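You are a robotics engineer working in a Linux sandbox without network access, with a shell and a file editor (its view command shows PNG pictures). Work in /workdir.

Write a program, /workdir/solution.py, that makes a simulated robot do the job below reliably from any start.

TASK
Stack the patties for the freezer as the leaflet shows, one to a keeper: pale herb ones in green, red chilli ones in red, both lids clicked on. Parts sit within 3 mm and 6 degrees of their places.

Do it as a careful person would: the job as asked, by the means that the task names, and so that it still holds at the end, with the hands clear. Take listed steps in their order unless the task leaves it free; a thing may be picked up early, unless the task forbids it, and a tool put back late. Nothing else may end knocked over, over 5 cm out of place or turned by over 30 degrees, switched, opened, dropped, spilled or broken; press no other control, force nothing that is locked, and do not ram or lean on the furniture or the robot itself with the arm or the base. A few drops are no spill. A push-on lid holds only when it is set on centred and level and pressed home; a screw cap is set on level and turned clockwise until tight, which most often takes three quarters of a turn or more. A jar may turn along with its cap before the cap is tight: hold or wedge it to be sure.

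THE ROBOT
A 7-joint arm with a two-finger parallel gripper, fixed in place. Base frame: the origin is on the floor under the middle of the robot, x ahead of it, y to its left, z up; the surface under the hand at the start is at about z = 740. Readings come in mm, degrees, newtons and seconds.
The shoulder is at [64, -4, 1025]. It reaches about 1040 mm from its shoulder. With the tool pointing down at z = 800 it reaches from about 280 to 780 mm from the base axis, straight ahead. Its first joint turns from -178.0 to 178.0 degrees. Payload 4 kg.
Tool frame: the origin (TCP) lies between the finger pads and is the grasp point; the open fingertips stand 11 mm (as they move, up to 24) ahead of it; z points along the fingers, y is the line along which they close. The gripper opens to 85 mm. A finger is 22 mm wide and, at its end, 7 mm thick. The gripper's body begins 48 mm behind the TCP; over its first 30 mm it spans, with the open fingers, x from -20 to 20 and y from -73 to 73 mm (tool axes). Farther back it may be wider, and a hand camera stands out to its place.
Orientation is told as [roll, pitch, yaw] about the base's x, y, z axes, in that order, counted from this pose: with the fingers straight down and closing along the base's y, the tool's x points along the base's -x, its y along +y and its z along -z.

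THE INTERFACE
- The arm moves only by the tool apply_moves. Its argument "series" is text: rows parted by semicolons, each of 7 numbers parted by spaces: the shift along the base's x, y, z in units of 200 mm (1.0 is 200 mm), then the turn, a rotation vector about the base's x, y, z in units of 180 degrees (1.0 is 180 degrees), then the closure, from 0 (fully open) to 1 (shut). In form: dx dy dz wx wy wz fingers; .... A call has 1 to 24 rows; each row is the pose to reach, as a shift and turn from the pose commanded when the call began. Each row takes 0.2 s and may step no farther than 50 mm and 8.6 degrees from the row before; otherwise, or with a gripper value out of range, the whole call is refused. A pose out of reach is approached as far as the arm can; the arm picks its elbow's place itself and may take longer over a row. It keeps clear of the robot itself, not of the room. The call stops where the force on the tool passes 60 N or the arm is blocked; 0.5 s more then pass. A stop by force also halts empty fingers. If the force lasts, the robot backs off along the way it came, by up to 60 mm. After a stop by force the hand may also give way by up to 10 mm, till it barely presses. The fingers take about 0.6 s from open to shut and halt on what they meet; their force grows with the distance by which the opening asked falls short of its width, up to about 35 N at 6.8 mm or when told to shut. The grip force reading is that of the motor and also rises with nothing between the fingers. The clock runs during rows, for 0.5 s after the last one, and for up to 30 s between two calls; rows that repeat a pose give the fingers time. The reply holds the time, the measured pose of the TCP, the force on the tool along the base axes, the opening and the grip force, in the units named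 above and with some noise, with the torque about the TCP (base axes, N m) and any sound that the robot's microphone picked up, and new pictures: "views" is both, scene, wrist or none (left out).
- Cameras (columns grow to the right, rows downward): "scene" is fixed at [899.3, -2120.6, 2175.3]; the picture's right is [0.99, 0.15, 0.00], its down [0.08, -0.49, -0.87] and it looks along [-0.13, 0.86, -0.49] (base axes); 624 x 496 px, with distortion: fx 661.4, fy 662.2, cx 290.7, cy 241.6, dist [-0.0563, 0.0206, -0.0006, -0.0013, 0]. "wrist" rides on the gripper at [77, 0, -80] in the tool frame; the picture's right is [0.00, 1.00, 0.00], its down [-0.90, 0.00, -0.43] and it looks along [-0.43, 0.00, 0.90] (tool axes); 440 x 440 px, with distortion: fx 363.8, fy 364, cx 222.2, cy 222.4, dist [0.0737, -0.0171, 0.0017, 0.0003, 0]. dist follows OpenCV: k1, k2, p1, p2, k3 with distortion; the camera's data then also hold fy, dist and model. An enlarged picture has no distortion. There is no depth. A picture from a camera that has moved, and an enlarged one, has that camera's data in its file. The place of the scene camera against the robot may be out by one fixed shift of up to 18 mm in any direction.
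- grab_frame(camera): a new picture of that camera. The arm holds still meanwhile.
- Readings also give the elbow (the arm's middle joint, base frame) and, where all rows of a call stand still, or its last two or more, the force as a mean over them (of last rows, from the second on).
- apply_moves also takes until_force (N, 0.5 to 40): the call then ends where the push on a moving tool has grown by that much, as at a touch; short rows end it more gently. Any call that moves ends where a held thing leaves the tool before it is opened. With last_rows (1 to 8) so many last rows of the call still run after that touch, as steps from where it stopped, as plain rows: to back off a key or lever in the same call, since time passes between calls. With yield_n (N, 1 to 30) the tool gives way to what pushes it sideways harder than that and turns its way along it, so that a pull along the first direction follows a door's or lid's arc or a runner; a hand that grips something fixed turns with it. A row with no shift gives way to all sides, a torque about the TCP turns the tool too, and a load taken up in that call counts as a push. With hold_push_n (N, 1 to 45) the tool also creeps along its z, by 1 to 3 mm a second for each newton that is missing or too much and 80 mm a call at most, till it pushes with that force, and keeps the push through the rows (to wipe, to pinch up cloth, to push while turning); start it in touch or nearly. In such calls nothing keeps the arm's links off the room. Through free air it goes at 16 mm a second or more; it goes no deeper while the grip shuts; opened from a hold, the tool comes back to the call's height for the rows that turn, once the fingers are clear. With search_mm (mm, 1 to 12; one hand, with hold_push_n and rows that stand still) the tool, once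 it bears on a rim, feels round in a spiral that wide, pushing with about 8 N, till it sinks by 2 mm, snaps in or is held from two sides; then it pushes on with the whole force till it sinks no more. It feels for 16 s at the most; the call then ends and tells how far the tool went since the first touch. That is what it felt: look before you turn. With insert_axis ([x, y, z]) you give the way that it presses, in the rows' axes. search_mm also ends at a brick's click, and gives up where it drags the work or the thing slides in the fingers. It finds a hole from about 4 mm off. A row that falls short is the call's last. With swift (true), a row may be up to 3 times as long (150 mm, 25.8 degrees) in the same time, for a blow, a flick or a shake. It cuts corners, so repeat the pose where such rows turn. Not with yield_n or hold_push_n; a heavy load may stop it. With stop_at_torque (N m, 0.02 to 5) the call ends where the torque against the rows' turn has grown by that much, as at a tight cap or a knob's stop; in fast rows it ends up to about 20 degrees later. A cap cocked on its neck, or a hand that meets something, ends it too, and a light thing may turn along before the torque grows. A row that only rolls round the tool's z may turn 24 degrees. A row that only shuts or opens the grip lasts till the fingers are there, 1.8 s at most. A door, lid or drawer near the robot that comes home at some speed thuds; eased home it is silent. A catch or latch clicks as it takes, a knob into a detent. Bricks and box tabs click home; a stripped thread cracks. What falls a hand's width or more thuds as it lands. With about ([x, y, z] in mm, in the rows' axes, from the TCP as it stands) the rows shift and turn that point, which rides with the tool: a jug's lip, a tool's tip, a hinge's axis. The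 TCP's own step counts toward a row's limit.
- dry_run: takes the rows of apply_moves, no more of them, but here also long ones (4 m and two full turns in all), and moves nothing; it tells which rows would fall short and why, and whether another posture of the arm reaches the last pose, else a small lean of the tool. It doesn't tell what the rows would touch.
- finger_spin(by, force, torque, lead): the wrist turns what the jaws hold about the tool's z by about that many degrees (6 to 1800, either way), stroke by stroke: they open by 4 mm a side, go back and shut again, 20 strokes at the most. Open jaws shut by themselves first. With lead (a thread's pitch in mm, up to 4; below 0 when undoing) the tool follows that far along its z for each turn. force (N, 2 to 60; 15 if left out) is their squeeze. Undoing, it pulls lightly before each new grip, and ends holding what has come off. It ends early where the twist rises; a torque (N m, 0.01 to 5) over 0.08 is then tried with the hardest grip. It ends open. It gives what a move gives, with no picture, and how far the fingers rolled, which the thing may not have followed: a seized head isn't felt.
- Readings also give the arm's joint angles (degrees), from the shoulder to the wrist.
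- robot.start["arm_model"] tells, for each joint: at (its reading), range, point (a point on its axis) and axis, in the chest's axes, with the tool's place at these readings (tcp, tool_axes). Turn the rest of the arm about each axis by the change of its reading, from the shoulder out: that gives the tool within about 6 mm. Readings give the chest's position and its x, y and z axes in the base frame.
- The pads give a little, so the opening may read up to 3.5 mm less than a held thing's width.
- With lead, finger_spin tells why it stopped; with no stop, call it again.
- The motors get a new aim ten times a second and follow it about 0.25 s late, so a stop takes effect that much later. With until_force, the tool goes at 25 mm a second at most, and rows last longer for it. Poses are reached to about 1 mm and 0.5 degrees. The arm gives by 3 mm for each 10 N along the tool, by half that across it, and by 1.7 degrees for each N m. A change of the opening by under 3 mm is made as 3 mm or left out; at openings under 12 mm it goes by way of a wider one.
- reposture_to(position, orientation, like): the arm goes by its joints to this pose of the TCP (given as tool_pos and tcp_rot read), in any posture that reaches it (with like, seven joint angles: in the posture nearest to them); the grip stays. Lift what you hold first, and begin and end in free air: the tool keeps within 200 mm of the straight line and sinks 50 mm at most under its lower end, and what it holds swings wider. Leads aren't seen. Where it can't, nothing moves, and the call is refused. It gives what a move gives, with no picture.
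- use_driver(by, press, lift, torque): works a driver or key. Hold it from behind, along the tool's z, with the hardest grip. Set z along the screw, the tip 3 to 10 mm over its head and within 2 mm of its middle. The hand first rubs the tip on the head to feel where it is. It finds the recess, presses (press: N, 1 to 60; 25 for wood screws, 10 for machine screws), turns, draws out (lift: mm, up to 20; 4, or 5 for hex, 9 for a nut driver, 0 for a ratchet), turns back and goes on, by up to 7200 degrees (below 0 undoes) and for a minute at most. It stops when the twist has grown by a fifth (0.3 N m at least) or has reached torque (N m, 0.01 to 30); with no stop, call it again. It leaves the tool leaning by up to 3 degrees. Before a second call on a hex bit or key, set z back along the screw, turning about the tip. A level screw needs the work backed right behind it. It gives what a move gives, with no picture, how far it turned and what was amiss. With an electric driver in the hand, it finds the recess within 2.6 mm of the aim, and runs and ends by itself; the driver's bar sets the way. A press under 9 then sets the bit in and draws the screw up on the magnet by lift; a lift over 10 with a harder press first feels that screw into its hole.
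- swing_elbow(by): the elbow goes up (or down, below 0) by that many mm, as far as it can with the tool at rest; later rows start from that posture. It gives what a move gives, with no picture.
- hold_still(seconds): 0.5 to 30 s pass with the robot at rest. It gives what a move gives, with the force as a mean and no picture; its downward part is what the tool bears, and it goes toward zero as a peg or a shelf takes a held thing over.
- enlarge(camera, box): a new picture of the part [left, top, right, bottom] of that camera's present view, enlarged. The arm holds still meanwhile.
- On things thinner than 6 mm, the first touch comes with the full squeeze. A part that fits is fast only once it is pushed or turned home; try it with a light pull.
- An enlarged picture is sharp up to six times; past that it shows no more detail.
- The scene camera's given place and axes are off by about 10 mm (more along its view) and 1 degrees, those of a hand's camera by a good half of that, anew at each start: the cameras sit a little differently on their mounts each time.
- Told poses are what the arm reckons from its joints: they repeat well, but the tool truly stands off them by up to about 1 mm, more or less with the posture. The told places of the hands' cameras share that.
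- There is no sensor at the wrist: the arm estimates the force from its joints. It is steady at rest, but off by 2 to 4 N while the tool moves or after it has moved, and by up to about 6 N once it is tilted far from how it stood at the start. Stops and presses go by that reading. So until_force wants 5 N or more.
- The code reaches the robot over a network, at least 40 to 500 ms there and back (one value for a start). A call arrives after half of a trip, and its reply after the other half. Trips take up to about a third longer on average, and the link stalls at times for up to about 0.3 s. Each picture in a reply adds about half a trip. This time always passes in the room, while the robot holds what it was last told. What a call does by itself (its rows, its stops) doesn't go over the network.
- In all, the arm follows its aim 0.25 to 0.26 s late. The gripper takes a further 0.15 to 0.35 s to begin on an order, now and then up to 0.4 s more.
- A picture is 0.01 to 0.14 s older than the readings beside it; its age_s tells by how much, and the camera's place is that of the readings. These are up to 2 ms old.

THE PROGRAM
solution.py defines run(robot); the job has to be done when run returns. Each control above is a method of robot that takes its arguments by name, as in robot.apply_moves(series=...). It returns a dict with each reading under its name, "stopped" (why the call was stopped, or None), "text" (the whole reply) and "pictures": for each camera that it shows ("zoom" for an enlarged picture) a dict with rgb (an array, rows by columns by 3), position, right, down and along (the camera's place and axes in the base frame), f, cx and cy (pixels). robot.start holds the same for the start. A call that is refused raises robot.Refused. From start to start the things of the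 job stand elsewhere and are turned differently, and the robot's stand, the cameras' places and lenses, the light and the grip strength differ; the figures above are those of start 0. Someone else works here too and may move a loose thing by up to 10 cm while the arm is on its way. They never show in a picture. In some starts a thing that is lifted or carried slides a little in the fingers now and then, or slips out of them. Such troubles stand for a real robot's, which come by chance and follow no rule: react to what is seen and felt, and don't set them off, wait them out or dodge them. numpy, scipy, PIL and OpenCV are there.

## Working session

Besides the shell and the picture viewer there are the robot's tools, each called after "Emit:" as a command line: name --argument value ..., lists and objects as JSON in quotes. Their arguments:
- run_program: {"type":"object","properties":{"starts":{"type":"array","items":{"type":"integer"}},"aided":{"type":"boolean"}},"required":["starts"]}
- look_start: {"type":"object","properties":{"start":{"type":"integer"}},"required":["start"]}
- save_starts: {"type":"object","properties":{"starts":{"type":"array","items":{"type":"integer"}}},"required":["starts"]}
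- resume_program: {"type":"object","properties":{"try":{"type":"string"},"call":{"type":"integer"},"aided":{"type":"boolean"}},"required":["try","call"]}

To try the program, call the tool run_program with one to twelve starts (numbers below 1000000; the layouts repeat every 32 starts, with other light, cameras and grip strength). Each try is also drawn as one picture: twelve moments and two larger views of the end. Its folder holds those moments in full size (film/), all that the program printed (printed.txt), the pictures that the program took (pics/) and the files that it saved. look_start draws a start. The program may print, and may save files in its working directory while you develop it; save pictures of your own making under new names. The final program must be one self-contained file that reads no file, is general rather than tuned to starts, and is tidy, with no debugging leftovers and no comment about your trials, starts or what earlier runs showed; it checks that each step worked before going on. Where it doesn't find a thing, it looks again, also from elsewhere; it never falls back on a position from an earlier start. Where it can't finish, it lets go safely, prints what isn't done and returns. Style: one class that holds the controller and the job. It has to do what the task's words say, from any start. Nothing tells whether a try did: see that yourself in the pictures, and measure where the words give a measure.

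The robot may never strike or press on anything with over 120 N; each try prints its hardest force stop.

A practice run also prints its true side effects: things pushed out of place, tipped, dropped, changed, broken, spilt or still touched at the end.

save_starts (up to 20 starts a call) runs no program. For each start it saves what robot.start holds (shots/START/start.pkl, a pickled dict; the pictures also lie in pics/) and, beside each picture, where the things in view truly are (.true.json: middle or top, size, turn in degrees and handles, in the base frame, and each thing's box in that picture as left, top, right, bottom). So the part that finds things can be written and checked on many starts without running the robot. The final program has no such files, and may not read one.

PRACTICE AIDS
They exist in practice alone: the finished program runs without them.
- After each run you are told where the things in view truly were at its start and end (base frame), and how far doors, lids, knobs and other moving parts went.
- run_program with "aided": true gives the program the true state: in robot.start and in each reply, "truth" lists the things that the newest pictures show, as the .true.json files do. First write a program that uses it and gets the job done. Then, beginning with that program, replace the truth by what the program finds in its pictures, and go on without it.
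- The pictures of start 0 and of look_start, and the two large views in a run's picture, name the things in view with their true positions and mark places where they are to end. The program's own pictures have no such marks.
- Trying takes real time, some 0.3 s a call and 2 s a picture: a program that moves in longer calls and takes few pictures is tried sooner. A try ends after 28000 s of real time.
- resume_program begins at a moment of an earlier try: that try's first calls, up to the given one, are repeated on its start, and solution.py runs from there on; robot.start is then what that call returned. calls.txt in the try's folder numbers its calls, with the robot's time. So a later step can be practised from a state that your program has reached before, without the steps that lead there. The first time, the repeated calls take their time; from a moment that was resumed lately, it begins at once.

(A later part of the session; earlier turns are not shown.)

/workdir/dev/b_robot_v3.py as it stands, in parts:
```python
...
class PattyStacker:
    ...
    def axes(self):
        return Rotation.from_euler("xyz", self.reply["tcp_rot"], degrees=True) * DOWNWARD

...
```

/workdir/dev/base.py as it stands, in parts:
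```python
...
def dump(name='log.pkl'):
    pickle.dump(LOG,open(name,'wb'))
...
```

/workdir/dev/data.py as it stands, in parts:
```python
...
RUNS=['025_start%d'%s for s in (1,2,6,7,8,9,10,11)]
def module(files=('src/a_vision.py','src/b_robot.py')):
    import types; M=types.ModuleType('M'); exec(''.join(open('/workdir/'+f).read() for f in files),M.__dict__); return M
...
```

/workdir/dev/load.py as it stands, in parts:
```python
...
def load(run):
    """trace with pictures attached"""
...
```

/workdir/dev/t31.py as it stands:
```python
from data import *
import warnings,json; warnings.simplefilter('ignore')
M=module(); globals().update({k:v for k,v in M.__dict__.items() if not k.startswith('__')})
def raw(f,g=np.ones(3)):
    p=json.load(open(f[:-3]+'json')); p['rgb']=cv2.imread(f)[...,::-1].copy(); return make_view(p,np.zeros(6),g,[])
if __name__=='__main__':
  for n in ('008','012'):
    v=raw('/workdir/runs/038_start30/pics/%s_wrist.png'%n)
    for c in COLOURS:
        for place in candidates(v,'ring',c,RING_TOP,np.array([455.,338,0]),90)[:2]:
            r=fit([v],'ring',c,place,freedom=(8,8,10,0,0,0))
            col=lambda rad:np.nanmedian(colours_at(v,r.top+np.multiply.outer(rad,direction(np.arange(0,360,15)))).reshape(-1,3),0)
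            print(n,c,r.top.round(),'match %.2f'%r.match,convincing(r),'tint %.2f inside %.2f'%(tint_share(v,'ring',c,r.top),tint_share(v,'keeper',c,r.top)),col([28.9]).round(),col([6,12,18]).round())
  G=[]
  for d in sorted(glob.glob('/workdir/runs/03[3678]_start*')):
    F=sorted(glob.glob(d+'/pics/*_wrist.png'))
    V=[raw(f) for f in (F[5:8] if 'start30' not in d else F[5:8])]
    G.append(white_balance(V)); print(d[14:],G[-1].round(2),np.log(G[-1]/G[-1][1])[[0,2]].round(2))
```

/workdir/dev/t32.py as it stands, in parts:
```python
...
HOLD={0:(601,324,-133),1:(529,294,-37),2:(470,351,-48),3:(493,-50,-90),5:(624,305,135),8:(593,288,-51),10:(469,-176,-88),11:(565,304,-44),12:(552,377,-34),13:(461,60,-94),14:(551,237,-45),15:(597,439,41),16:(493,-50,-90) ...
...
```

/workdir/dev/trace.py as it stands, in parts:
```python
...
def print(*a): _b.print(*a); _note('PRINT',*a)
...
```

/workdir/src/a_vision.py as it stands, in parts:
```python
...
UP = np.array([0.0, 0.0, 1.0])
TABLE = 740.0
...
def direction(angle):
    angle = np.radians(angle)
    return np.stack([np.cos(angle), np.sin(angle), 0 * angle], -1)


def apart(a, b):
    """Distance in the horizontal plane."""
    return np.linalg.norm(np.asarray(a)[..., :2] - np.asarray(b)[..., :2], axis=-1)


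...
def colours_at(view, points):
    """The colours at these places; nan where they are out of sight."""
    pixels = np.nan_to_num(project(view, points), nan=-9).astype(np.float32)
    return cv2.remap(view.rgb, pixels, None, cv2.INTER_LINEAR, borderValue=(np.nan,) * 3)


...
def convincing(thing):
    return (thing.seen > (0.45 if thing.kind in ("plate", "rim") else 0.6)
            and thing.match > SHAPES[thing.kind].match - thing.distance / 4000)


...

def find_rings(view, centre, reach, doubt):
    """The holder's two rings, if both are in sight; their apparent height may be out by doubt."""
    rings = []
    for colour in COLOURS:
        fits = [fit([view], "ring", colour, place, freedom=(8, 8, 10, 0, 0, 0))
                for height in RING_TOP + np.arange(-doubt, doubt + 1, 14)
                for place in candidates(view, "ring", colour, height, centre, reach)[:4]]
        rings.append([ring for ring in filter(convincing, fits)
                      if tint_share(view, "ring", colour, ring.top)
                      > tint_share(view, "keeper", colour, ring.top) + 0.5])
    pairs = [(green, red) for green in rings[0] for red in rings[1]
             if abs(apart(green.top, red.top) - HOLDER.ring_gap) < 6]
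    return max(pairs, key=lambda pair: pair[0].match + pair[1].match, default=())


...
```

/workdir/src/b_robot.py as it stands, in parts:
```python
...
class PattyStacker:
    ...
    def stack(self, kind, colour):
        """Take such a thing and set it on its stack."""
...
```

Emit:
save_starts --starts '[200,201,202,203,204,205,206,207,208,209,210,211,212,213,214,215,216,217,218,219]'

```text
shots/200: start.pkl, pics/000_scene.true.json, pics/000_wrist.true.json
shots/201: start.pkl, pics/000_scene.true.json, pics/000_wrist.true.json
shots/202: start.pkl, pics/000_scene.true.json, pics/000_wrist.true.json
shots/203: start.pkl, pics/000_scene.true.json, pics/000_wrist.true.json
shots/204: start.pkl, pics/000_scene.true.json, pics/000_wrist.true.json
shots/205: start.pkl, pics/000_scene.true.json, pics/000_wrist.true.json
shots/206: start.pkl, pics/000_scene.true.json, pics/000_wrist.true.json
shots/207: start.pkl, pics/000_scene.true.json, pics/000_wrist.true.json
shots/208: start.pkl, pics/000_scene.true.json, pics/000_wrist.true.json
shots/209: start.pkl, pics/000_scene.true.json, pics/000_wrist.true.json
shots/210: start.pkl, pics/000_scene.true.json, pics/000_wrist.true.json
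shots/211: start.pkl, pics/000_scene.true.json, pics/000_wrist.true.json
shots/212: start.pkl, pics/000_scene.true.json, pics/000_wrist.true.json
shots/213: start.pkl, pics/000_scene.true.json, pics/000_wrist.true.json
shots/214: start.pkl, pics/000_scene.true.json, pics/000_wrist.true.json
shots/215: start.pkl, pics/000_scene.true.json, pics/000_wrist.true.json
shots/216: start.pkl, pics/000_scene.true.json, pics/000_wrist.true.json
shots/217: start.pkl, pics/000_scene.true.json, pics/000_wrist.true.json
shots/218: start.pkl, pics/000_scene.true.json, pics/000_wrist.true.json
shots/219: start.pkl, pics/000_scene.true.json, pics/000_wrist.true.json
```

```bash
cd /workdir && python3 - <<'E'
p='src/a_vision.py'; s=open(p).read()
a=s.index('        rings.append([ring for ring in filter(convincing, fits)'); b=s.index('    pairs = [(green, red)')
s=s[:a]+'        rings.append([ring for ring in fits if convincing(ring) and on_white(view, ring)])\n'+s[b:]
s=s.replace('''def find_rings(view''','''def on_white(view, ring):
    """Whether a ring has its colour, judged against the white holder inside it so that the light does not matter."""
    circles = ring.top + np.multiply.outer([28.9, 8, 16], direction(np.arange(0, 360, 15)))
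    band, *inside = np.log(np.nanmedian(colours_at(view, circles), 1) + 6)
    r, g, b = band - np.mean(inside, 0)
    return b < -0.35 and (r - g > 0.25 if ring.colour == "red" else r - g < -0.05)


def find_rings(view''')
open(p,'w').write(s)
E
cd dev; cat > t33.py <<'E'
from t31 import *
from multiprocessing import Pool
OLD=module(('dev/a_vision_v3.py','dev/b_robot_v3.py'))
exec([l for l in open('t32.py') if l.startswith('HOLD=')][0])
def job(d):
    F=sorted(glob.glob(d+'/pics/*_wrist.png'))[1:13]; H=HOLD[int(d.split('start')[1])%32]; s=''
    for f in F:
        v=raw(f); centre=v.origin+v.axes[:,2]*(v.origin[2]-TABLE)/-v.axes[2,2]
        o,n=(m.find_rings(v,centre,350,14) for m in (OLD,M))
        ok=lambda g: '-' if not g else 'y' if apart((g[0].top+g[1].top)/2,H)<25 and (g[1].top-g[0].top)@direction(H[2])>100 else 'X'
        s+=ok(o)+ok(n)+' '
    print(d[14:],s,flush=True)
Pool(2).map(job,sorted(glob.glob('/workdir/runs/03[3678]_start*')),1)
E
OMP_NUM_THREADS=1 python3 t33.py
```

```text
033_start64 -- -- yy -- -- yy -- yy yy yy yy -- 
033_start65 -- -- yy -- -- yy -- yy yy yy yy -- 
033_start66 -- -- yy -- -- yy -- yy yy yy yy -- 
033_start67 -- yy -- -- -- yy -- yy yy yy yy -- 
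033_start69 -- -- yy -- -- yy -- yy yy yy yy -- 
033_start74 yy yy -- -- -- -y -- yy yy yy yy -- 
033_start77 -- yy -- -- -- -- -- yy yy yy yy yy 
033_start79 -- -- -- -- -- yy -- yy -- yy yy yy 
036_start101 -- -- yy -- -- yy -- yy yy yy yy -- 
036_start104 -- -- yy -- -- yy -- yy yy yy yy -- 
036_start106 yy yy -- -- -- yy -- yy yy yy yy -- 
036_start109 -- yy -- -- -- -- -- yy yy yy yy yy 
036_start75 -- -- yy -- -- yy -- yy yy yy yy -- 
036_start76 -- -- yy -- -- yy -- yy yy yy yy -- 
036_start99 -- yy -- -- -- yy -- yy yy yy yy X- 
036_start78 -- -- yy -- -- yy -- yy yy yy yy -- 
037_start16 -- yy -- -- -- yy -- yy yy yy yy -- 
037_start17 -- -- yy -- -- yy -- yy yy yy yy -- 
037_start18 -- -- yy -- -- yy -- yy yy yy yy -- 
037_start19 -- -- yy -- -- yy -- yy yy yy yy -- 
037_start20 -- -- yy -- -- yy -- yy yy yy yy -- 
037_start21 -- yy -- -- -- yy -- yy yy yy yy -- 
038_start23 -- -- yy -- -- yy -- yy yy yy yy -- 
038_start22 -- -- yy -- -- yy -- yy yy yy yy -- 
038_start24 -- -- yy -- -- yy -- yy yy yy yy -- 
038_start25 -- yy -- -- -- yy -- yy yy yy yy -- 
038_start27 -- -- yy -- -- yy -- yy yy yy yy -- 
038_start26 -- -- yy -- -- yy -- yy yy yy yy -- 
038_start28 -- yy -- -- -- yy -- yy yy yy yy -- 
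038_start29 -- -- yy -- -- yy -- yy yy yy yy -- 
038_start30 -- -- -y -- -- -y -- -- -- -- -- -- 
038_start31 yy yy -- -- -- -- -- yy yy yy yy -- 
```

Emit:
save_starts --starts '[220,221,222,223,224,225,226,227,228,229,230,231,232,233,234,235,236,237,238,239]'

```text
shots/220: start.pkl, pics/000_scene.true.json, pics/000_wrist.true.json
shots/221: start.pkl, pics/000_scene.true.json, pics/000_wrist.true.json
shots/222: start.pkl, pics/000_scene.true.json, pics/000_wrist.true.json
shots/223: start.pkl, pics/000_scene.true.json, pics/000_wrist.true.json
shots/224: start.pkl, pics/000_scene.true.json, pics/000_wrist.true.json
shots/225: start.pkl, pics/000_scene.true.json, pics/000_wrist.true.json
shots/226: start.pkl, pics/000_scene.true.json, pics/000_wrist.true.json
shots/227: start.pkl, pics/000_scene.true.json, pics/000_wrist.true.json
shots/228: start.pkl, pics/000_scene.true.json, pics/000_wrist.true.json
shots/229: start.pkl, pics/000_scene.true.json, pics/000_wrist.true.json
shots/230: start.pkl, pics/000_scene.true.json, pics/000_wrist.true.json
shots/231: start.pkl, pics/000_scene.true.json, pics/000_wrist.true.json
shots/232: start.pkl, pics/000_scene.true.json, pics/000_wrist.true.json
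shots/233: start.pkl, pics/000_scene.true.json, pics/000_wrist.true.json
shots/234: start.pkl, pics/000_scene.true.json, pics/000_wrist.true.json
shots/235: start.pkl, pics/000_scene.true.json, pics/000_wrist.true.json
shots/236: start.pkl, pics/000_scene.true.json, pics/000_wrist.true.json
shots/237: start.pkl, pics/000_scene.true.json, pics/000_wrist.true.json
shots/238: start.pkl, pics/000_scene.true.json, pics/000_wrist.true.json
shots/239: start.pkl, pics/000_scene.true.json, pics/000_wrist.true.json
```

Emit:
save_starts --starts '[240,241,242,243,244,245,246,247,248,249,250,251,252,253,254,255,256,257,258,259]'

```text
shots/240: start.pkl, pics/000_scene.true.json, pics/000_wrist.true.json
shots/241: start.pkl, pics/000_scene.true.json, pics/000_wrist.true.json
shots/242: start.pkl, pics/000_scene.true.json, pics/000_wrist.true.json
shots/243: start.pkl, pics/000_scene.true.json, pics/000_wrist.true.json
shots/244: start.pkl, pics/000_scene.true.json, pics/000_wrist.true.json
shots/245: start.pkl, pics/000_scene.true.json, pics/000_wrist.true.json
shots/246: start.pkl, pics/000_scene.true.json, pics/000_wrist.true.json
shots/247: start.pkl, pics/000_scene.true.json, pics/000_wrist.true.json
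shots/248: start.pkl, pics/000_scene.true.json, pics/000_wrist.true.json
shots/249: start.pkl, pics/000_scene.true.json, pics/000_wrist.true.json
shots/250: start.pkl, pics/000_scene.true.json, pics/000_wrist.true.json
shots/251: start.pkl, pics/000_scene.true.json, pics/000_wrist.true.json
shots/252: start.pkl, pics/000_scene.true.json, pics/000_wrist.true.json
shots/253: start.pkl, pics/000_scene.true.json, pics/000_wrist.true.json
shots/254: start.pkl, pics/000_scene.true.json, pics/000_wrist.true.json
shots/255: start.pkl, pics/000_scene.true.json, pics/000_wrist.true.json
shots/256: start.pkl, pics/000_scene.true.json, pics/000_wrist.true.json
shots/257: start.pkl, pics/000_scene.true.json, pics/000_wrist.true.json
shots/258: start.pkl, pics/000_scene.true.json, pics/000_wrist.true.json
shots/259: start.pkl, pics/000_scene.true.json, pics/000_wrist.true.json
```

Emit:
save_starts --starts '[260,261,262,263,264,265,266,267,268,269,270,271,272,273,274,275,276,277,278,279]'

```text
shots/260: start.pkl, pics/000_scene.true.json, pics/000_wrist.true.json
shots/261: start.pkl, pics/000_scene.true.json, pics/000_wrist.true.json
shots/262: start.pkl, pics/000_scene.true.json, pics/000_wrist.true.json
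shots/263: start.pkl, pics/000_scene.true.json, pics/000_wrist.true.json
shots/264: start.pkl, pics/000_scene.true.json, pics/000_wrist.true.json
shots/265: start.pkl, pics/000_scene.true.json, pics/000_wrist.true.json
shots/266: start.pkl, pics/000_scene.true.json, pics/000_wrist.true.json
shots/267: start.pkl, pics/000_scene.true.json, pics/000_wrist.true.json
shots/268: start.pkl, pics/000_scene.true.json, pics/000_wrist.true.json
shots/269: start.pkl, pics/000_scene.true.json, pics/000_wrist.true.json
shots/270: start.pkl, pics/000_scene.true.json, pics/000_wrist.true.json
shots/271: start.pkl, pics/000_scene.true.json, pics/000_wrist.true.json
shots/272: start.pkl, pics/000_scene.true.json, pics/000_wrist.true.json
shots/273: start.pkl, pics/000_scene.true.json, pics/000_wrist.true.json
shots/274: start.pkl, pics/000_scene.true.json, pics/000_wrist.true.json
shots/275: start.pkl, pics/000_scene.true.json, pics/000_wrist.true.json
shots/276: start.pkl, pics/000_scene.true.json, pics/000_wrist.true.json
shots/277: start.pkl, pics/000_scene.true.json, pics/000_wrist.true.json
shots/278: start.pkl, pics/000_scene.true.json, pics/000_wrist.true.json
shots/279: start.pkl, pics/000_scene.true.json, pics/000_wrist.true.json
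```

Emit:
save_starts --starts '[280,281,282,283,284,285,286,287,288,289,290,291,292,293,294,295,296,297,298,299]'

```text
shots/280: start.pkl, pics/000_scene.true.json, pics/000_wrist.true.json
shots/281: start.pkl, pics/000_scene.true.json, pics/000_wrist.true.json
shots/282: start.pkl, pics/000_scene.true.json, pics/000_wrist.true.json
shots/283: start.pkl, pics/000_scene.true.json, pics/000_wrist.true.json
shots/284: start.pkl, pics/000_scene.true.json, pics/000_wrist.true.json
shots/285: start.pkl, pics/000_scene.true.json, pics/000_wrist.true.json
shots/286: start.pkl, pics/000_scene.true.json, pics/000_wrist.true.json
shots/287: start.pkl, pics/000_scene.true.json, pics/000_wrist.true.json
shots/288: start.pkl, pics/000_scene.true.json, pics/000_wrist.true.json
shots/289: start.pkl, pics/000_scene.true.json, pics/000_wrist.true.json
shots/290: start.pkl, pics/000_scene.true.json, pics/000_wrist.true.json
shots/291: start.pkl, pics/000_scene.true.json, pics/000_wrist.true.json
shots/292: start.pkl, pics/000_scene.true.json, pics/000_wrist.true.json
shots/293: start.pkl, pics/000_scene.true.json, pics/000_wrist.true.json
shots/294: start.pkl, pics/000_scene.true.json, pics/000_wrist.true.json
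shots/295: start.pkl, pics/000_scene.true.json, pics/000_wrist.true.json
shots/296: start.pkl, pics/000_scene.true.json, pics/000_wrist.true.json
shots/297: start.pkl, pics/000_scene.true.json, pics/000_wrist.true.json
shots/298: start.pkl, pics/000_scene.true.json, pics/000_wrist.true.json
shots/299: start.pkl, pics/000_scene.true.json, pics/000_wrist.true.json
```

```bash
cd /workdir/dev && cat > t34.py <<'E'
from t31 import *
rows=[]
for s in range(200,300):
    f='/workdir/shots/%d/pics/000_wrist.png'%s; v=raw(f); im=v.raw.astype(np.float32)
    # table: dark, smooth pixels outside the fingers and the things' boxes
    mask=np.ones((440,440),bool); mask[:150,:]=False if 0 else True
    T=json.load(open(f[:-3]+'true.json')); T=T if isinstance(T,list) else T.get('things',T)
    for t in T:
        l,u,r,b=map(int,t['box']); mask[max(u-6,0):b+6,max(l-6,0):r+6]=False
    mask[270:]=False
    ys,xs=np.mgrid[:440,:440]; ray=np.stack([(xs-v.centre[0])/v.focal[0],(ys-v.centre[1])/v.focal[1],0*xs+1],-1)@v.axes.T
    P=v.origin+ray*((TABLE-v.origin[2])/ray[...,2])[...,None]
    n=s%32; front=direction(0 if n in(3,10,13,16,21,25,28,31) else 45)
    mask&=(P@front>(320 if front[1]==0 else 440))&(abs(P@np.cross(UP,front))<520)
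    if mask.sum()<3000: continue
    c=np.median(im[mask],0); g=cv2.cvtColor(im,cv2.COLOR_RGB2GRAY)
    noise=np.median(abs(g-cv2.GaussianBlur(g,(0,0),1.0))[mask])/c[1]
    gr=np.hypot(*np.gradient(g)); g2=np.hypot(*np.gradient(cv2.GaussianBlur(g,(0,0),2)))
    rows.append((s,c[1],np.log(c[0]/c[1]),np.log(c[1]/c[2]),noise*100,np.percentile(gr,99.7)/np.percentile(g2,99.7),(im.max(2)>250).mean()*100))
A=np.array(rows); print(len(A))
for k,n in enumerate(['bright','r-g','g-b','noise','sharp','clipped'],1):
    o=np.argsort(A[:,k]); print(n,'median %.2f'%np.median(A[:,k]),'low',[(int(A[i,0]),round(float(A[i,k]),2)) for i in o[:4]],'high',[(int(A[i,0]),round(float(A[i,k]),2)) for i in o[::-1][:4]])
pickle.dump(A,open('/tmp/t34.pkl','wb'))
E
OMP_NUM_THREADS=1 python3 t34.py
```

```text
Traceback (most recent call last):
  File "/workdir/dev/t34.py", line 9, in <module>
    l,u,r,b=map(int,t['box']); mask[max(u-6,0):b+6,max(l-6,0):r+6]=False
                    ~^^^^^^^
KeyError: 'box'
```

```bash
cd /workdir; ls; cat dev/t34.py; python3 -c "
import json
d=json.load(open('shots/200/pics/000_wrist.true.json'))
print(type(d)); print(json.dumps(d)[:1500])"
```

```text
dev
pics
runs
shots
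solution.py
src
start0
from t31 import *
rows=[]
for s in range(200,300):
    f='/workdir/shots/%d/pics/000_wrist.png'%s; v=raw(f); im=v.raw.astype(np.float32)
    # table: dark, smooth pixels outside the fingers and the things' boxes
    mask=np.ones((440,440),bool); mask[:150,:]=False if 0 else True
    T=json.load(open(f[:-3]+'true.json')); T=T if isinstance(T,list) else T.get('things',T)
    for t in T:
        l,u,r,b=map(int,t['box']); mask[max(u-6,0):b+6,max(l-6,0):r+6]=False
    mask[270:]=False
    ys,xs=np.mgrid[:440,:440]; ray=np.stack([(xs-v.centre[0])/v.focal[0],(ys-v.centre[1])/v.focal[1],0*xs+1],-1)@v.axes.T
    P=v.origin+ray*((TABLE-v.origin[2])/ray[...,2])[...,None]
    n=s%32; front=direction(0 if n in(3,10,13,16,21,25,28,31) else 45)
    mask&=(P@front>(320 if front[1]==0 else 440))&(abs(P@np.cross(UP,front))<520)
    if mask.sum()<3000: continue
    c=np.median(im[mask],0); g=cv2.cvtColor(im,cv2.COLOR_RGB2GRAY)
    noise=np.median(abs(g-cv2.GaussianBlur(g,(0,0),1.0))[mask])/c[1]
    gr=np.hypot(*np.gradient(g)); g2=np.hypot(*np.gradient(cv2.GaussianBlur(g,(0,0),2)))
    rows.append((s,c[1],np.log(c[0]/c[1]),np.log(c[1]/c[2]),noise*100,np.percentile(gr,99.7)/np.percentile(g2,99.7),(im.max(2)>250).mean()*100))
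A=np.array(rows); print(len(A))
for k,n in enumerate(['bright','r-g','g-b','noise','sharp','clipped'],1):
    o=np.argsort(A[:,k]); print(n,'median %.2f'%np.median(A[:,k]),'low',[(int(A[i,0]),round(float(A[i,k]),2)) for i in o[:4]],'high',[(int(A[i,0]),round(float(A[i,k]),2)) for i in o[::-1][:4]])
pickle.dump(A,open('/tmp/t34.pkl','wb'))
<class 'dict'>
{"time_s": 0.0, "things": [{"name": "keeper holder", "centre": [593.0, 288.0, 749.0], "size": [210.0, 105.0, 18.0], "yaw": -51.0, "tilt": 0, "foot_top_z": [740.0, 758.0], "box": [119, 160, 347, 346]}, {"name": "green keeper", "centre": [378.0, 257.0, 758.0], "size": [60.0, 60.0, 36.0], "yaw": 128.0, "tilt": 0, "foot_top_z": [740.0, 776.0], "box": [144, -1, 233, 66]}, {"name": "herb patty", "centre": [391.0, 551.0, 754.0], "size": [51.0, 51.0, 19.0], "yaw": 160.0, "tilt": 0, "foot_top_z": [745.0, 764.0]}, {"name": "green keeper", "centre": [328.0, 335.0, 758.0], "size": [60.0, 60.0, 36.0], "yaw": -121.0, "tilt": 0, "foot_top_z": [740.0, 776.0]}, {"name": "herb patty", "centre": [548.0, 473.0, 749.0], "size": [51.0, 51.0, 19.0], "yaw": -151.0, "tilt": 0, "foot_top_z": [740.0, 759.0], "box": [396, 200, 446, 250]}, {"name": "green keeper", "centre": [203.0, 408.0, 758.0], "size": [60.0, 60.0, 36.0], "yaw": -35.0, "tilt": 0, "foot_top_z": [740.0, 776.0]}, {"name": "herb patty", "centre": [257.0, 463.0, 749.0], "size": [51.0, 51.0, 19.0], "yaw": 45.0, "tilt": 0, "foot_top_z": [740.0, 759.0]}, {"name": "red keeper", "centre": [627.0, 20.0, 758.0], "size": [60.0, 60.0, 36.0], "yaw": 41.0, "tilt": 0, "foot_top_z": [740.0, 776.0]}, {"name": "chilli patty", "centre": [500.0, 76.0, 749.0], "size": [51.0, 51.0, 19.0], "yaw": 168.0, "tilt": 0, "foot_top_z": [740.0, 759.0], "box": [-2, 147, 24, 200]}, {"name": "red keeper", "centre": [664.0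, -111.0, 758.0], "size": [60.0, 60.0, 36.0], "yaw"
```

```bash
cd /workdir; cat src/a_vision.py
```

```text
"""Stack patties in keepers on the holder, three to a colour, and click both lids on.

Everything is found with the wrist camera. Lengths are in mm and angles in degrees.
A round thing's pose is the middle of its top face (top) and the direction of its axis.
"""
from contextlib import suppress
from copy import deepcopy
from types import SimpleNamespace as Record

import cv2
import numpy as np
from scipy.ndimage import gaussian_filter1d, map_coordinates, maximum_filter, maximum_filter1d, uniform_filter1d
from scipy.optimize import least_squares
from scipy.spatial.transform import Rotation, Slerp

UP = np.array([0.0, 0.0, 1.0])
TABLE = 740.0
TABLE_RGB = np.array([84.0, 62.0, 44.0])  # pictures are balanced so that the table looks like this
COLOURS = ("green", "red")


def solid(radius, height, edges, blocks=(), hollow=(0, 0), rough=0.3, match=0.75):
    """A round shape. blocks: its cylinders (radius, from depth, to depth), less the hollow (radius, depth);
    edges: the circles (radius, depth) that show in a picture; rough: how far they stray from circles;
    match: the share of them that a picture from close by has to bear out.
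    """
    return Record(radius=radius, height=height, edges=edges, blocks=blocks, hollow=hollow, rough=rough, match=match)


SHAPES = {
    "ring": solid(31, 6, [(31, 0), (27, 0), (31, 6), (27, 6)], [(31, 0, 6)], (27, 9)),
    "rim": solid(30, 0, [(30, 0), (27, 0.6)], match=0.68),
    "keeper": solid(30, 36, [(30, 0), (27, 0.6), (30, 29.7), (26.5, 36)],
                    [(30, 0, 29.7), (26.5, 29.7, 36)], (27, 26.5)),
    "lid": solid(30, 24, [(9, 0), (11, 2), (30, 14.5), (30, 17.5), (26.5, 24)],
                 [(11, 2, 14.5), (30, 14.5, 17.5), (26.5, 17.5, 24)], match=0.78),
    "patty": solid(25.5, 19, [(23, 2), (24.6, 7), (24.6, 12), (23, 17)],
                   [(23, 2, 17), (24.6, 7, 12)], rough=1.0, match=0.8),
    "plate": solid(95, 13, [(95, 0)], rough=1.2, match=0.98),
}
HOLDER = Record(length=210.0, width=105.0, top=TABLE + 12, ring_gap=110.0, ring_offset=6.5)
RING_TOP = HOLDER.top + SHAPES["ring"].height
LEAFLET = Record(width=420.0, depth=190.0, height=265.0)

# How far a fit may shift (mm) and turn (degrees) a thing along and about x, y and z.
NEARBY = (4, 4, 0, 0, 0, 0)
ON_SURFACE = (8, 8, 0, 0, 0, 0)
ANY_POSE = (8, 8, 8, 20, 20, 20)


def unit(vector):
    return vector / np.linalg.norm(vector, axis=-1, keepdims=True)


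def direction(angle):
    angle = np.radians(angle)
    return np.stack([np.cos(angle), np.sin(angle), 0 * angle], -1)


def apart(a, b):
    """Distance in the horizontal plane."""
    return np.linalg.norm(np.asarray(a)[..., :2] - np.asarray(b)[..., :2], axis=-1)


def slant(axis):
    return np.degrees(np.arccos(np.clip(axis[2], -1, 1)))


def upright(axis):
    """The shortest turn that takes the vertical to axis."""
    hinge = np.cross(UP, axis) + [1e-9, 0, 0]
    return Rotation.from_rotvec(unit(hinge) * slant(axis), degrees=True)


def cylinder(top, axis, radius, height):
    circle = upright(axis).apply(radius * direction(np.arange(0, 360, 20)))
    return np.concatenate([top + circle, top + circle - axis * height])


def middle(thing):
    return thing.top - thing.axis * SHAPES[thing.kind].height / 2


def hull(thing):
    return np.concatenate([cylinder(thing.top - start * thing.axis, thing.axis, radius, end - start)
                           for radius, start, end in SHAPES[thing.kind].blocks])


def sunk(thing):
    """How deep a thing in this pose would reach into the table."""
    return max(TABLE - hull(thing)[:, 2].min(), 0)


# ---------------------------------------------------------------- pictures

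def make_view(picture, mount, gains, fingers):
    """A picture with its camera; mount corrects the camera's told pose, fingers hide a part."""
    told = Rotation.from_matrix(np.array([picture[k] for k in ("right", "down", "along")]).T)
    view = Record(told=told, told_origin=np.array(picture["position"], float),
                  focal=np.array([picture["f"], picture.get("fy", picture["f"])]),
                  centre=np.array([picture["cx"], picture["cy"]]),
                  distortion=picture.get("dist", np.zeros(5)), raw=picture["rgb"], fingers=fingers)
    develop(view, mount, gains)
    return view


def camera_pose(view, mount):
    return (view.told_origin + view.told.apply(mount[:3]),
            (view.told * Rotation.from_rotvec(mount[3:6], degrees=True)).as_matrix())


def develop(view, mount, gains):
    view.origin, view.axes = camera_pose(view, mount)
    view.rgb = cv2.GaussianBlur(view.raw.astype(np.float32), (0, 0), 0.7) * np.float32(gains)
    for finger in view.fingers:
        hide(view, finger)


def hide(view, points):
    """Blank the part of the picture that the hull of these points covers."""
    pixels = project(view, points, field=2.5)
    pixels = pixels[np.isfinite(pixels[:, 0])]
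    if len(pixels) > 2:
        mask = np.zeros(view.rgb.shape[:2], np.uint8)
        cv2.fillConvexPoly(mask, cv2.convexHull(pixels.astype(np.int32)), 1)
        view.rgb[mask > 0] = np.nan


def project(view, points, field=1.0):
    local = (points - view.origin) @ view.axes
    depth = np.where(local[..., 2] > 1, local[..., 2], np.nan)
    x, y = local[..., 0] / depth, local[..., 1] / depth
    k1, k2, p1, p2, k3 = view.distortion
    r = np.where(x * x + y * y < field, x * x + y * y, np.nan)
    scale = 1 + r * (k1 + r * (k2 + r * k3))
    return view.centre + view.focal * np.stack([x * scale + 2 * p1 * x * y + p2 * (r + 2 * x * x),
                                                y * scale + 2 * p2 * x * y + p1 * (r + 2 * y * y)], -1)


def sample(view, image, points):
    """The image's values at these places; nan where they are out of sight."""
    pixels = np.nan_to_num(project(view, points), nan=-9)
    return map_coordinates(image, [pixels[..., 1], pixels[..., 0]], order=1, cval=np.nan)


def contrast(kind, colour):
    """Weights for red, green and blue that make such a thing brighter than what lies round it."""
    if kind in ("plate", "leaflet"):
        return np.float32([0, 0.5, 0.5])
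    if colour == "red":
        return np.float32([1, -0.5, -0.5])
    return np.float32([1, 0, -1] if kind == "patty" else [-0.5, 1, -0.5])


def tinted(rgb, kind, colour):
    """Which of these pixels have the colour of such a thing."""
    r, g, b = np.log(np.moveaxis(rgb, -1, 0) + 6)
    meaty = g - b > 0.27 * (r - g) + 0.04
    if kind == "patty":
        return meaty & ((r > 4.3) & (r - g > 0.53) if colour == "red" else (r > 4.85) & (abs(r - g - 0.36) < 0.17))
    if colour == "green":
        return r - g < -0.08
    return r - g > 0.25 if kind == "ring" else ~meaty & (r - g > 0.33)


def colours_at(view, points):
    """The colours at these places; nan where they are out of sight."""
    pixels = np.nan_to_num(project(view, points), nan=-9).astype(np.float32)
    return cv2.remap(view.rgb, pixels, None, cv2.INTER_LINEAR, borderValue=(np.nan,) * 3)


def tint_share(view, kind, colour, top, axis=UP):
    """How much of what shows of a thing in this pose has the thing's colour."""
    probes = {"ring": (0, [28.9]), "rim": (0, [28.5]), "lid": (16, [8, 16, 24])}
    depth, radii = probes.get(kind, (SHAPES[kind].height / 2, [6, 12, 18]))
    spokes = upright(axis).apply(direction(np.arange(0, 360, 15)))
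    colours = colours_at(view, top - depth * axis + np.multiply.outer(radii, spokes))
    return tinted(colours, kind, colour).sum() / max(np.isfinite(colours[..., 0]).sum(), 1)


# ---------------------------------------------------------------- fitting shapes to pictures

def contour(kind, top, axis, eye):
    """Points on those edges of a thing that show from eye, and the directions across them."""
    shape, frame = SHAPES[kind], upright(axis)
    eye = frame.inv().apply(eye - top)
    points, tangents = [], []
    for radius, depth in shape.edges:
        angles = np.linspace(0, 360, int(min(2.4 * radius, 90)), endpoint=False)
        points.append(radius * direction(angles) - depth * UP)
        tangents.append(direction(angles + 90))
    for radius, start, end in shape.blocks:
        for side in (-1, 1) if np.hypot(*eye[:2]) > radius else ():
            angle = np.degrees(np.arctan2(eye[1], eye[0]) + side * np.arccos(radius / np.hypot(*eye[:2])))
            depths = np.arange(start + 3, end - 3, 4.0)
            points.append(radius * direction(angle) - np.outer(depths, UP))
            tangents.append(np.tile(UP, (len(depths), 1)))
    points, tangents = np.concatenate(points), np.concatenate(tangents)
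    rays = unit(eye - points)
    behind = -30 if kind == "patty" else 1  # a patty is rounded: only its silhouette shows
    along = points[:, None] + rays[:, None] * np.arange(behind, 60, 1.5)[:, None]
    r, depth = np.hypot(along[..., 0], along[..., 1]), -along[..., 2]
    filled = np.zeros(r.shape, bool)
    for radius, start, end in shape.blocks:
        filled |= (r < radius - 0.05) & (start < depth) & (depth < end)
    shown = ~(filled & ((r > shape.hollow[0] + 0.05) | (depth > shape.hollow[1]))).any(1)
    across = unit(np.cross(tangents, rays))
    across *= np.sign((across * (points + shape.height / 2 * UP)).sum(1, keepdims=True))
    return top + frame.apply(points[shown]), frame.apply(across[shown])


def edge_table(view, kind, colour, points, across, offsets):
    """How much of an edge there is at these offsets across each point: from 0 to 1, or nan if out of sight."""
    pixel = np.linalg.norm(view.origin - points.mean(0)) / view.focal[0] / (offsets[1] - offsets[0])
    colours = colours_at(view, points[:, None] + across[:, None] * offsets[:, None])
    step, around = max(round(pixel), 1), 2 * int(2.5 * pixel + 1) + 1
    change = np.roll(colours, step, 1) - np.roll(colours, -step, 1)
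    if kind in ("patty", "plate"):
        change = np.maximum(change @ contrast(kind, colour), 0)
    else:
        change = np.linalg.norm(change, axis=2)
    change[:, :step] = change[:, -step:] = 0
    peak = maximum_filter1d(np.nan_to_num(change), around, axis=1)
    sharpness = 1 - uniform_filter1d(np.nan_to_num(change), 2 * around + 1, axis=1) / (peak + 0.01)
    return (change / (peak + (8 if kind == "patty" else 3))) ** 2 * np.clip(2.5 * sharpness, 0, 1)


def fit(views, kind, colour, top, axis=UP, freedom=ON_SURFACE, frame=np.eye(3), rounds=5):
    """The pose near the given one in which a thing's edges lie best on the edges in the pictures.

    freedom counts along the columns of frame. Of the result, seen is the share of the thing's edges
    that is in sight, and match the share of these that the pictures bear out.
    """
    rough, chance = SHAPES[kind].rough, np.random.default_rng(0)
    freedom, moved = np.array(freedom) + 1e-6, np.zeros(6)
    for scale in 0.5 ** np.arange(rounds):
        contours = [contour(kind, top, axis, view.origin) for view in views]
        points, across = (np.concatenate(part) for part in zip(*contours))
        slopes = np.c_[across @ frame, np.radians(np.cross(points - top, across) @ frame)]
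        spread = np.clip(scale * np.array([6, 6, 6, 12, 12, 12]), scale * freedom, freedom)
        moves = chance.uniform(-1, 1, (1200, 6)) * spread
        moves[0] = 0
        shifts = moves @ slopes.T
        span = 2.5 * shifts.std()
        offsets = np.linspace(-span - 3, span + 3, 81)
        spacing = offsets[1] - offsets[0]
        table = np.concatenate([edge_table(view, kind, colour, *edges, offsets)
                                for view, edges in zip(views, contours)])
        merit = gaussian_filter1d(np.nan_to_num(table, nan=0.15), max(0.1 * span, 0.5 * rough) / spacing, axis=1)
        scores = merit[np.arange(len(merit)), np.rint(shifts / spacing + 40).astype(int).clip(0, 80)].mean(1)
        ranking = np.argsort(0.02 * (((moved + moves) / freedom) ** 2).sum(1) - scores)
        move = moves[ranking[:1 if scale > 0.3 else 6]].mean(0)
        moved += move
        top, axis = top + frame @ move[:3], Rotation.from_rotvec(frame @ move[3:], degrees=True).apply(axis)
    distance = np.linalg.norm(views[0].origin - top)
    near = np.where(abs(offsets - (slopes @ move)[:, None]) < rough + 0.5 * distance / views[0].focal[0], table, 0)
    seen, borne_out = np.isfinite(near).all(1), near.max(1) > 0.35
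    return Record(kind=kind, colour=colour, top=top, axis=axis, views=len(views), score=scores[ranking[0]],
                  seen=seen.mean(), match=borne_out.sum() / max(seen.sum(), 1),
                  distance=distance, ray=(top - views[0].origin) @ views[0].axes)


def candidates(view, kind, colour, height, centre, reach):
    """Places near centre where the picture resembles such a thing with its top at this height."""
    shape, cell = SHAPES[kind], 4.0 if kind == "plate" else 1.5
    hollow = kind in ("ring", "rim", "keeper")
    radius, depth = (28.6, 0) if hollow else max(shape.edges)
    steps = np.arange(-reach - radius - 10, reach + radius + 10, cell)
    grid = np.stack(np.meshgrid(centre[0] + steps, centre[1] + steps, [height - depth]), -1)[:, :, 0]
    plan = sample(view, view.rgb @ contrast(kind, colour), grid)
    rows, columns = np.gradient(plan)
    scale = np.hypot(rows, columns) + 4
    rows, columns = (np.nan_to_num(part / scale).astype(np.float32) for part in (rows, columns))
    count = int((radius + 8) / cell)
    y, x = np.mgrid[-count:count + 1, -count:count + 1] * cell
    r = np.hypot(x, y) + 1e-6
    if hollow:
        ring = np.exp(-((r - radius - 1.8) / 1.5) ** 2) - np.exp(-((r - radius + 1.8) / 1.5) ** 2)
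    else:
        ring = np.exp(-((r - radius) / (2 * cell)) ** 2)
    ring /= abs(ring).sum()
    vote = -cv2.filter2D(columns, -1, ring * x / r) - cv2.filter2D(rows, -1, ring * y / r)
    peaks = (vote == maximum_filter(vote, count | 1)) & (vote > 0.07) & (apart(grid, centre) < reach)
    return [np.array([*place[:2], height]) for place in grid[peaks][np.argsort(-vote[peaks])][:8]]


def convincing(thing):
    return (thing.seen > (0.45 if thing.kind in ("plate", "rim") else 0.6)
            and thing.match > SHAPES[thing.kind].match - thing.distance / 4000)


def in_full_view(view, thing):
    shape = SHAPES[thing.kind]
    outline = cylinder(thing.top + 5 * thing.axis, thing.axis, shape.radius + 5, shape.height + 5)
    return np.isfinite(sample(view, view.rgb[..., 0], outline)).mean() > 0.9


def find(view, kind, colour, centre, reach, support):
    """Upright things of one sort near centre; support tells how high the surface is at a place."""
    shape, found = SHAPES[kind], []
    for place in candidates(view, kind, colour, support(centre) + shape.height, centre, reach):
        rise = support(place) + shape.height - place[2]
        place = place + (place - view.origin) * rise / (place[2] - view.origin[2])
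        if kind == "plate" or tint_share(view, kind, colour, place) > 0.6:
            found.append(fit([view], kind, colour, place))
    return [thing for thing in found if convincing(thing)]


def likeliest(things):
    """Of things that claim the same place, the best attested; a keeper fits a lid's shape fairly well too."""
    kept = []
    for thing in sorted(things, key=lambda thing: (-thing.views, 0.08 * (thing.kind == "lid") - thing.score)):
        if all(np.linalg.norm(middle(thing) - middle(other)) > 35 for other in kept):
            kept.append(thing)
    return kept


def tint_mask(view, kind, colour):
    """An image that is near 1 where the picture has the colour of such a thing."""
    return cv2.GaussianBlur(np.float32(tinted(view.rgb, kind, colour)), (0, 0), 1.5)


def patches(view, kind, colour):
    """Places on the table where a patch of about the size of such a thing has its colour."""
    grid = np.moveaxis(np.mgrid[-400:400:4, -400:400:4, :1], 0, -1)[:, :, 0] + [*view.origin[:2], TABLE + 15]
    plan = np.nan_to_num(sample(view, tint_mask(view, kind, colour), grid))
    near, wide = cv2.blur(plan, (9, 9)), cv2.blur(plan, (35, 35))
    merit = cv2.GaussianBlur(plan, (0, 0), 5)
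    return list(grid[(merit == maximum_filter(merit, 15)) & (near > 0.45) & (wide < 0.4)])


def poses_near(views, kind, colour, spot, skyline):
    """Well-fitting poses, however tilted, of such a thing within some 11 cm of spot; the best come first."""
    shape, chance = SHAPES[kind], np.random.default_rng(0)
    masks = [tint_mask(view, kind, colour) for view in views]

    def covered(points):
        shares = np.array([sample(view, mask, points) for view, mask in zip(views, masks)])
        return np.where(np.isfinite(shares).sum(0) > 1, np.nan_to_num(shares, nan=1).min(0), 0)

    middles = np.mgrid[-110:111:4, -110:111:4, 8:150:4].reshape(3, -1).T + [spot[0], spot[1], TABLE]
    middles = middles[covered(middles) > 0.6]
    middles = chance.permutation(middles[middles[:, 2] > skyline(middles) + 3])[:1200]
    if not len(middles):
        return []
    axes = np.array([UP * np.cos(np.radians(tilt)) + direction(angle) * np.sin(np.radians(tilt))
                     for tilt in range(0, 181, 18)
                     for angle in np.linspace(0, 360, 1 + int(17 * np.sin(np.radians(tilt))), endpoint=False)])
    core = np.concatenate([0.9 * (radius * direction(np.arange(0, 360, 30)) + (shape.height / 2 - depth) * UP)
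                           for radius, *depths in shape.blocks for depth in depths])
    merit = np.array([covered(middles[:, None] + upright(axis).apply(core)).mean(1) for axis in axes])
    fits = []
    for index in np.argsort(-merit.max(1))[:70]:
        top = middles[merit[index].argmax()] + axes[index] * shape.height / 2
        fits.append(fit(views, kind, colour, top, axes[index], ANY_POSE, rounds=3))
    fits = [fit(views, kind, colour, middle(thing) + sunk(thing) * UP + way * thing.axis * shape.height / 2,
                way * thing.axis, ANY_POSE)
            for thing in sorted(fits, key=lambda thing: -thing.score)[:8] for way in (1, -1)]
    for thing in fits:
        if kind == "patty" and thing.axis[2] < 0:
            thing.top, thing.axis = 2 * middle(thing) - thing.top, -thing.axis
    fits = [thing for thing in fits if sunk(thing) < 3.5 and middle(thing)[2] > skyline(middle(thing))]
    return sorted(filter(convincing, fits), key=lambda thing: -thing.score)


# ---------------------------------------------------------------- the leaflet and the camera's mount

def leaflet_face(leaflet):
    """Points on the leaflet's board; foot is the middle of its lower edge, facing points to its back."""
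    side = direction(leaflet.facing + 90) * LEAFLET.width
    rise = direction(leaflet.facing) * LEAFLET.depth + UP * LEAFLET.height
    return leaflet.foot + np.mgrid[-0.5:0.5:25j, 0:1:20j].reshape(2, -1).T @ np.array([side, rise])


def find_leaflet(views):
    """The pose at which the lower and side edges of a pale, leaning board fit the pictures best."""
    along, up = np.linspace(-0.48, 0.48, 13), np.linspace(0.03, 0.6, 6)
    border = np.r_[np.c_[along, 0 * along], np.c_[0 * up - 0.5, up], np.c_[0 * up + 0.5, up]]
    outward = np.r_[[(0, -1)] * 13, [(-1, 0)] * 6, [(1, 0)] * 6] / np.array([LEAFLET.width, 325.0])
    images = [view.rgb @ contrast("leaflet", None) for view in views]

    def merit(poses, gap):
        foot = np.c_[poses[:, :2], np.full(len(poses), TABLE)][:, None]
        side = LEAFLET.width * direction(poses[:, 2] + 90)[:, None]
        rise = (LEAFLET.depth * direction(poses[:, 2]) + LEAFLET.height * UP)[:, None]
        total, count = 0, 0
        for view, image in zip(views, images):
            inner, outer = (sample(view, image, foot + side * at[:, :1] + rise * at[:, 1:])
                            for at in (border - gap * outward, border + gap * outward))
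            jump = np.minimum(inner, 130) - outer - np.maximum(outer - 80, 0)
            total, count = total + np.nan_to_num(jump), count + np.isfinite(jump)
        return (total / np.maximum(count, 1)).mean(1)

    poses = np.array([(*(reach * direction(bearing))[:2], bearing + turn) for reach in range(450, 1100, 20)
                      for bearing in np.arange(-90, 100, 1200 / reach) for turn in range(-42, 43, 6)])
    best = poses[merit(poses, 16).argmax()]
    for gap, step in ((8, (5, 5, 1.5)), (4, (2, 2, 0.5))):
        poses = best + np.mgrid[-4:5, -4:5, -4:5].reshape(3, -1).T * step
        best = poses[merit(poses, gap).argmax()]
    return Record(foot=np.array([*best[:2], TABLE]), facing=best[2])


def on_white(view, ring):
    """Whether a ring has its colour, judged against the white holder inside it so that the light does not matter."""
    circles = ring.top + np.multiply.outer([28.9, 8, 16], direction(np.arange(0, 360, 15)))
    band, *inside = np.log(np.nanmedian(colours_at(view, circles), 1) + 6)
    r, g, b = band - np.mean(inside, 0)
    return b < -0.35 and (r - g > 0.25 if ring.colour == "red" else r - g < -0.05)


def find_rings(view, centre, reach, doubt):
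    """The holder's two rings, if both are in sight; their apparent height may be out by doubt."""
    rings = []
    for colour in COLOURS:
        fits = [fit([view], "ring", colour, place, freedom=(8, 8, 10, 0, 0, 0))
                for height in RING_TOP + np.arange(-doubt, doubt + 1, 14)
                for place in candidates(view, "ring", colour, height, centre, reach)[:4]]
        rings.append([ring for ring in fits if convincing(ring) and on_white(view, ring)])
    pairs = [(green, red) for green in rings[0] for red in rings[1]
             if abs(apart(green.top, red.top) - HOLDER.ring_gap) < 6]
    return max(pairs, key=lambda pair: pair[0].match + pair[1].match, default=())


def solve_mount(sightings, gains):
    """The camera's mounting error that makes all sightings (view, ring) of the two rings agree.

    Also gives the rings' middles and the mean misfit.
    """
    def misfit(x):
        centres, errors = x[7:].reshape(2, 2), []
        for (view, ring), ray in zip(sightings, rays):
            origin, axes = camera_pose(view, x)
            ray = axes @ ray
            place = origin + ray * (RING_TOP + x[6] - origin[2]) / ray[2]
            errors.append((place[:2] - centres[COLOURS.index(ring.colour)]) * 1000 / ring.distance)
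        priors = [x[:7] / [8, 8, 15, 0.6, 0.6, 0.6, 0.4], [(apart(*centres) - HOLDER.ring_gap) / 0.1]]
        return np.concatenate(priors + errors)

    for _ in range(2):
        rays = [ring.ray for _, ring in sightings]
        centres = [np.mean([ring.top[:2] for _, ring in sightings if ring.colour == c], 0) for c in COLOURS]
        result = least_squares(misfit, np.r_[np.zeros(7), np.ravel(centres)], loss="soft_l1")
        mount, centres = result.x[:6], np.c_[result.x[7:].reshape(2, 2), [RING_TOP] * 2]
        for view, _ in sightings:
            develop(view, mount, gains)
        sightings = [(view, fit([view], "ring", ring.colour, centres[COLOURS.index(ring.colour)], freedom=NEARBY))
                     for view, ring in sightings]
    return mount, centres, np.mean(abs(result.fun[8:]))


def white_balance(views):
    """Gains that give the brown table, which fills most of these views, its standard colour."""
    pixels = np.concatenate([view.raw[:290:4, ::4].reshape(-1, 3) for view in views]).astype(float)
    red, green = pixels[:, 0], pixels[:, 1]
    pixels = pixels[(red > 1.08 * green) & (red < 2 * green) & (green < np.percentile(green, 65))]
    return TABLE_RGB / np.median(pixels, 0)
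```

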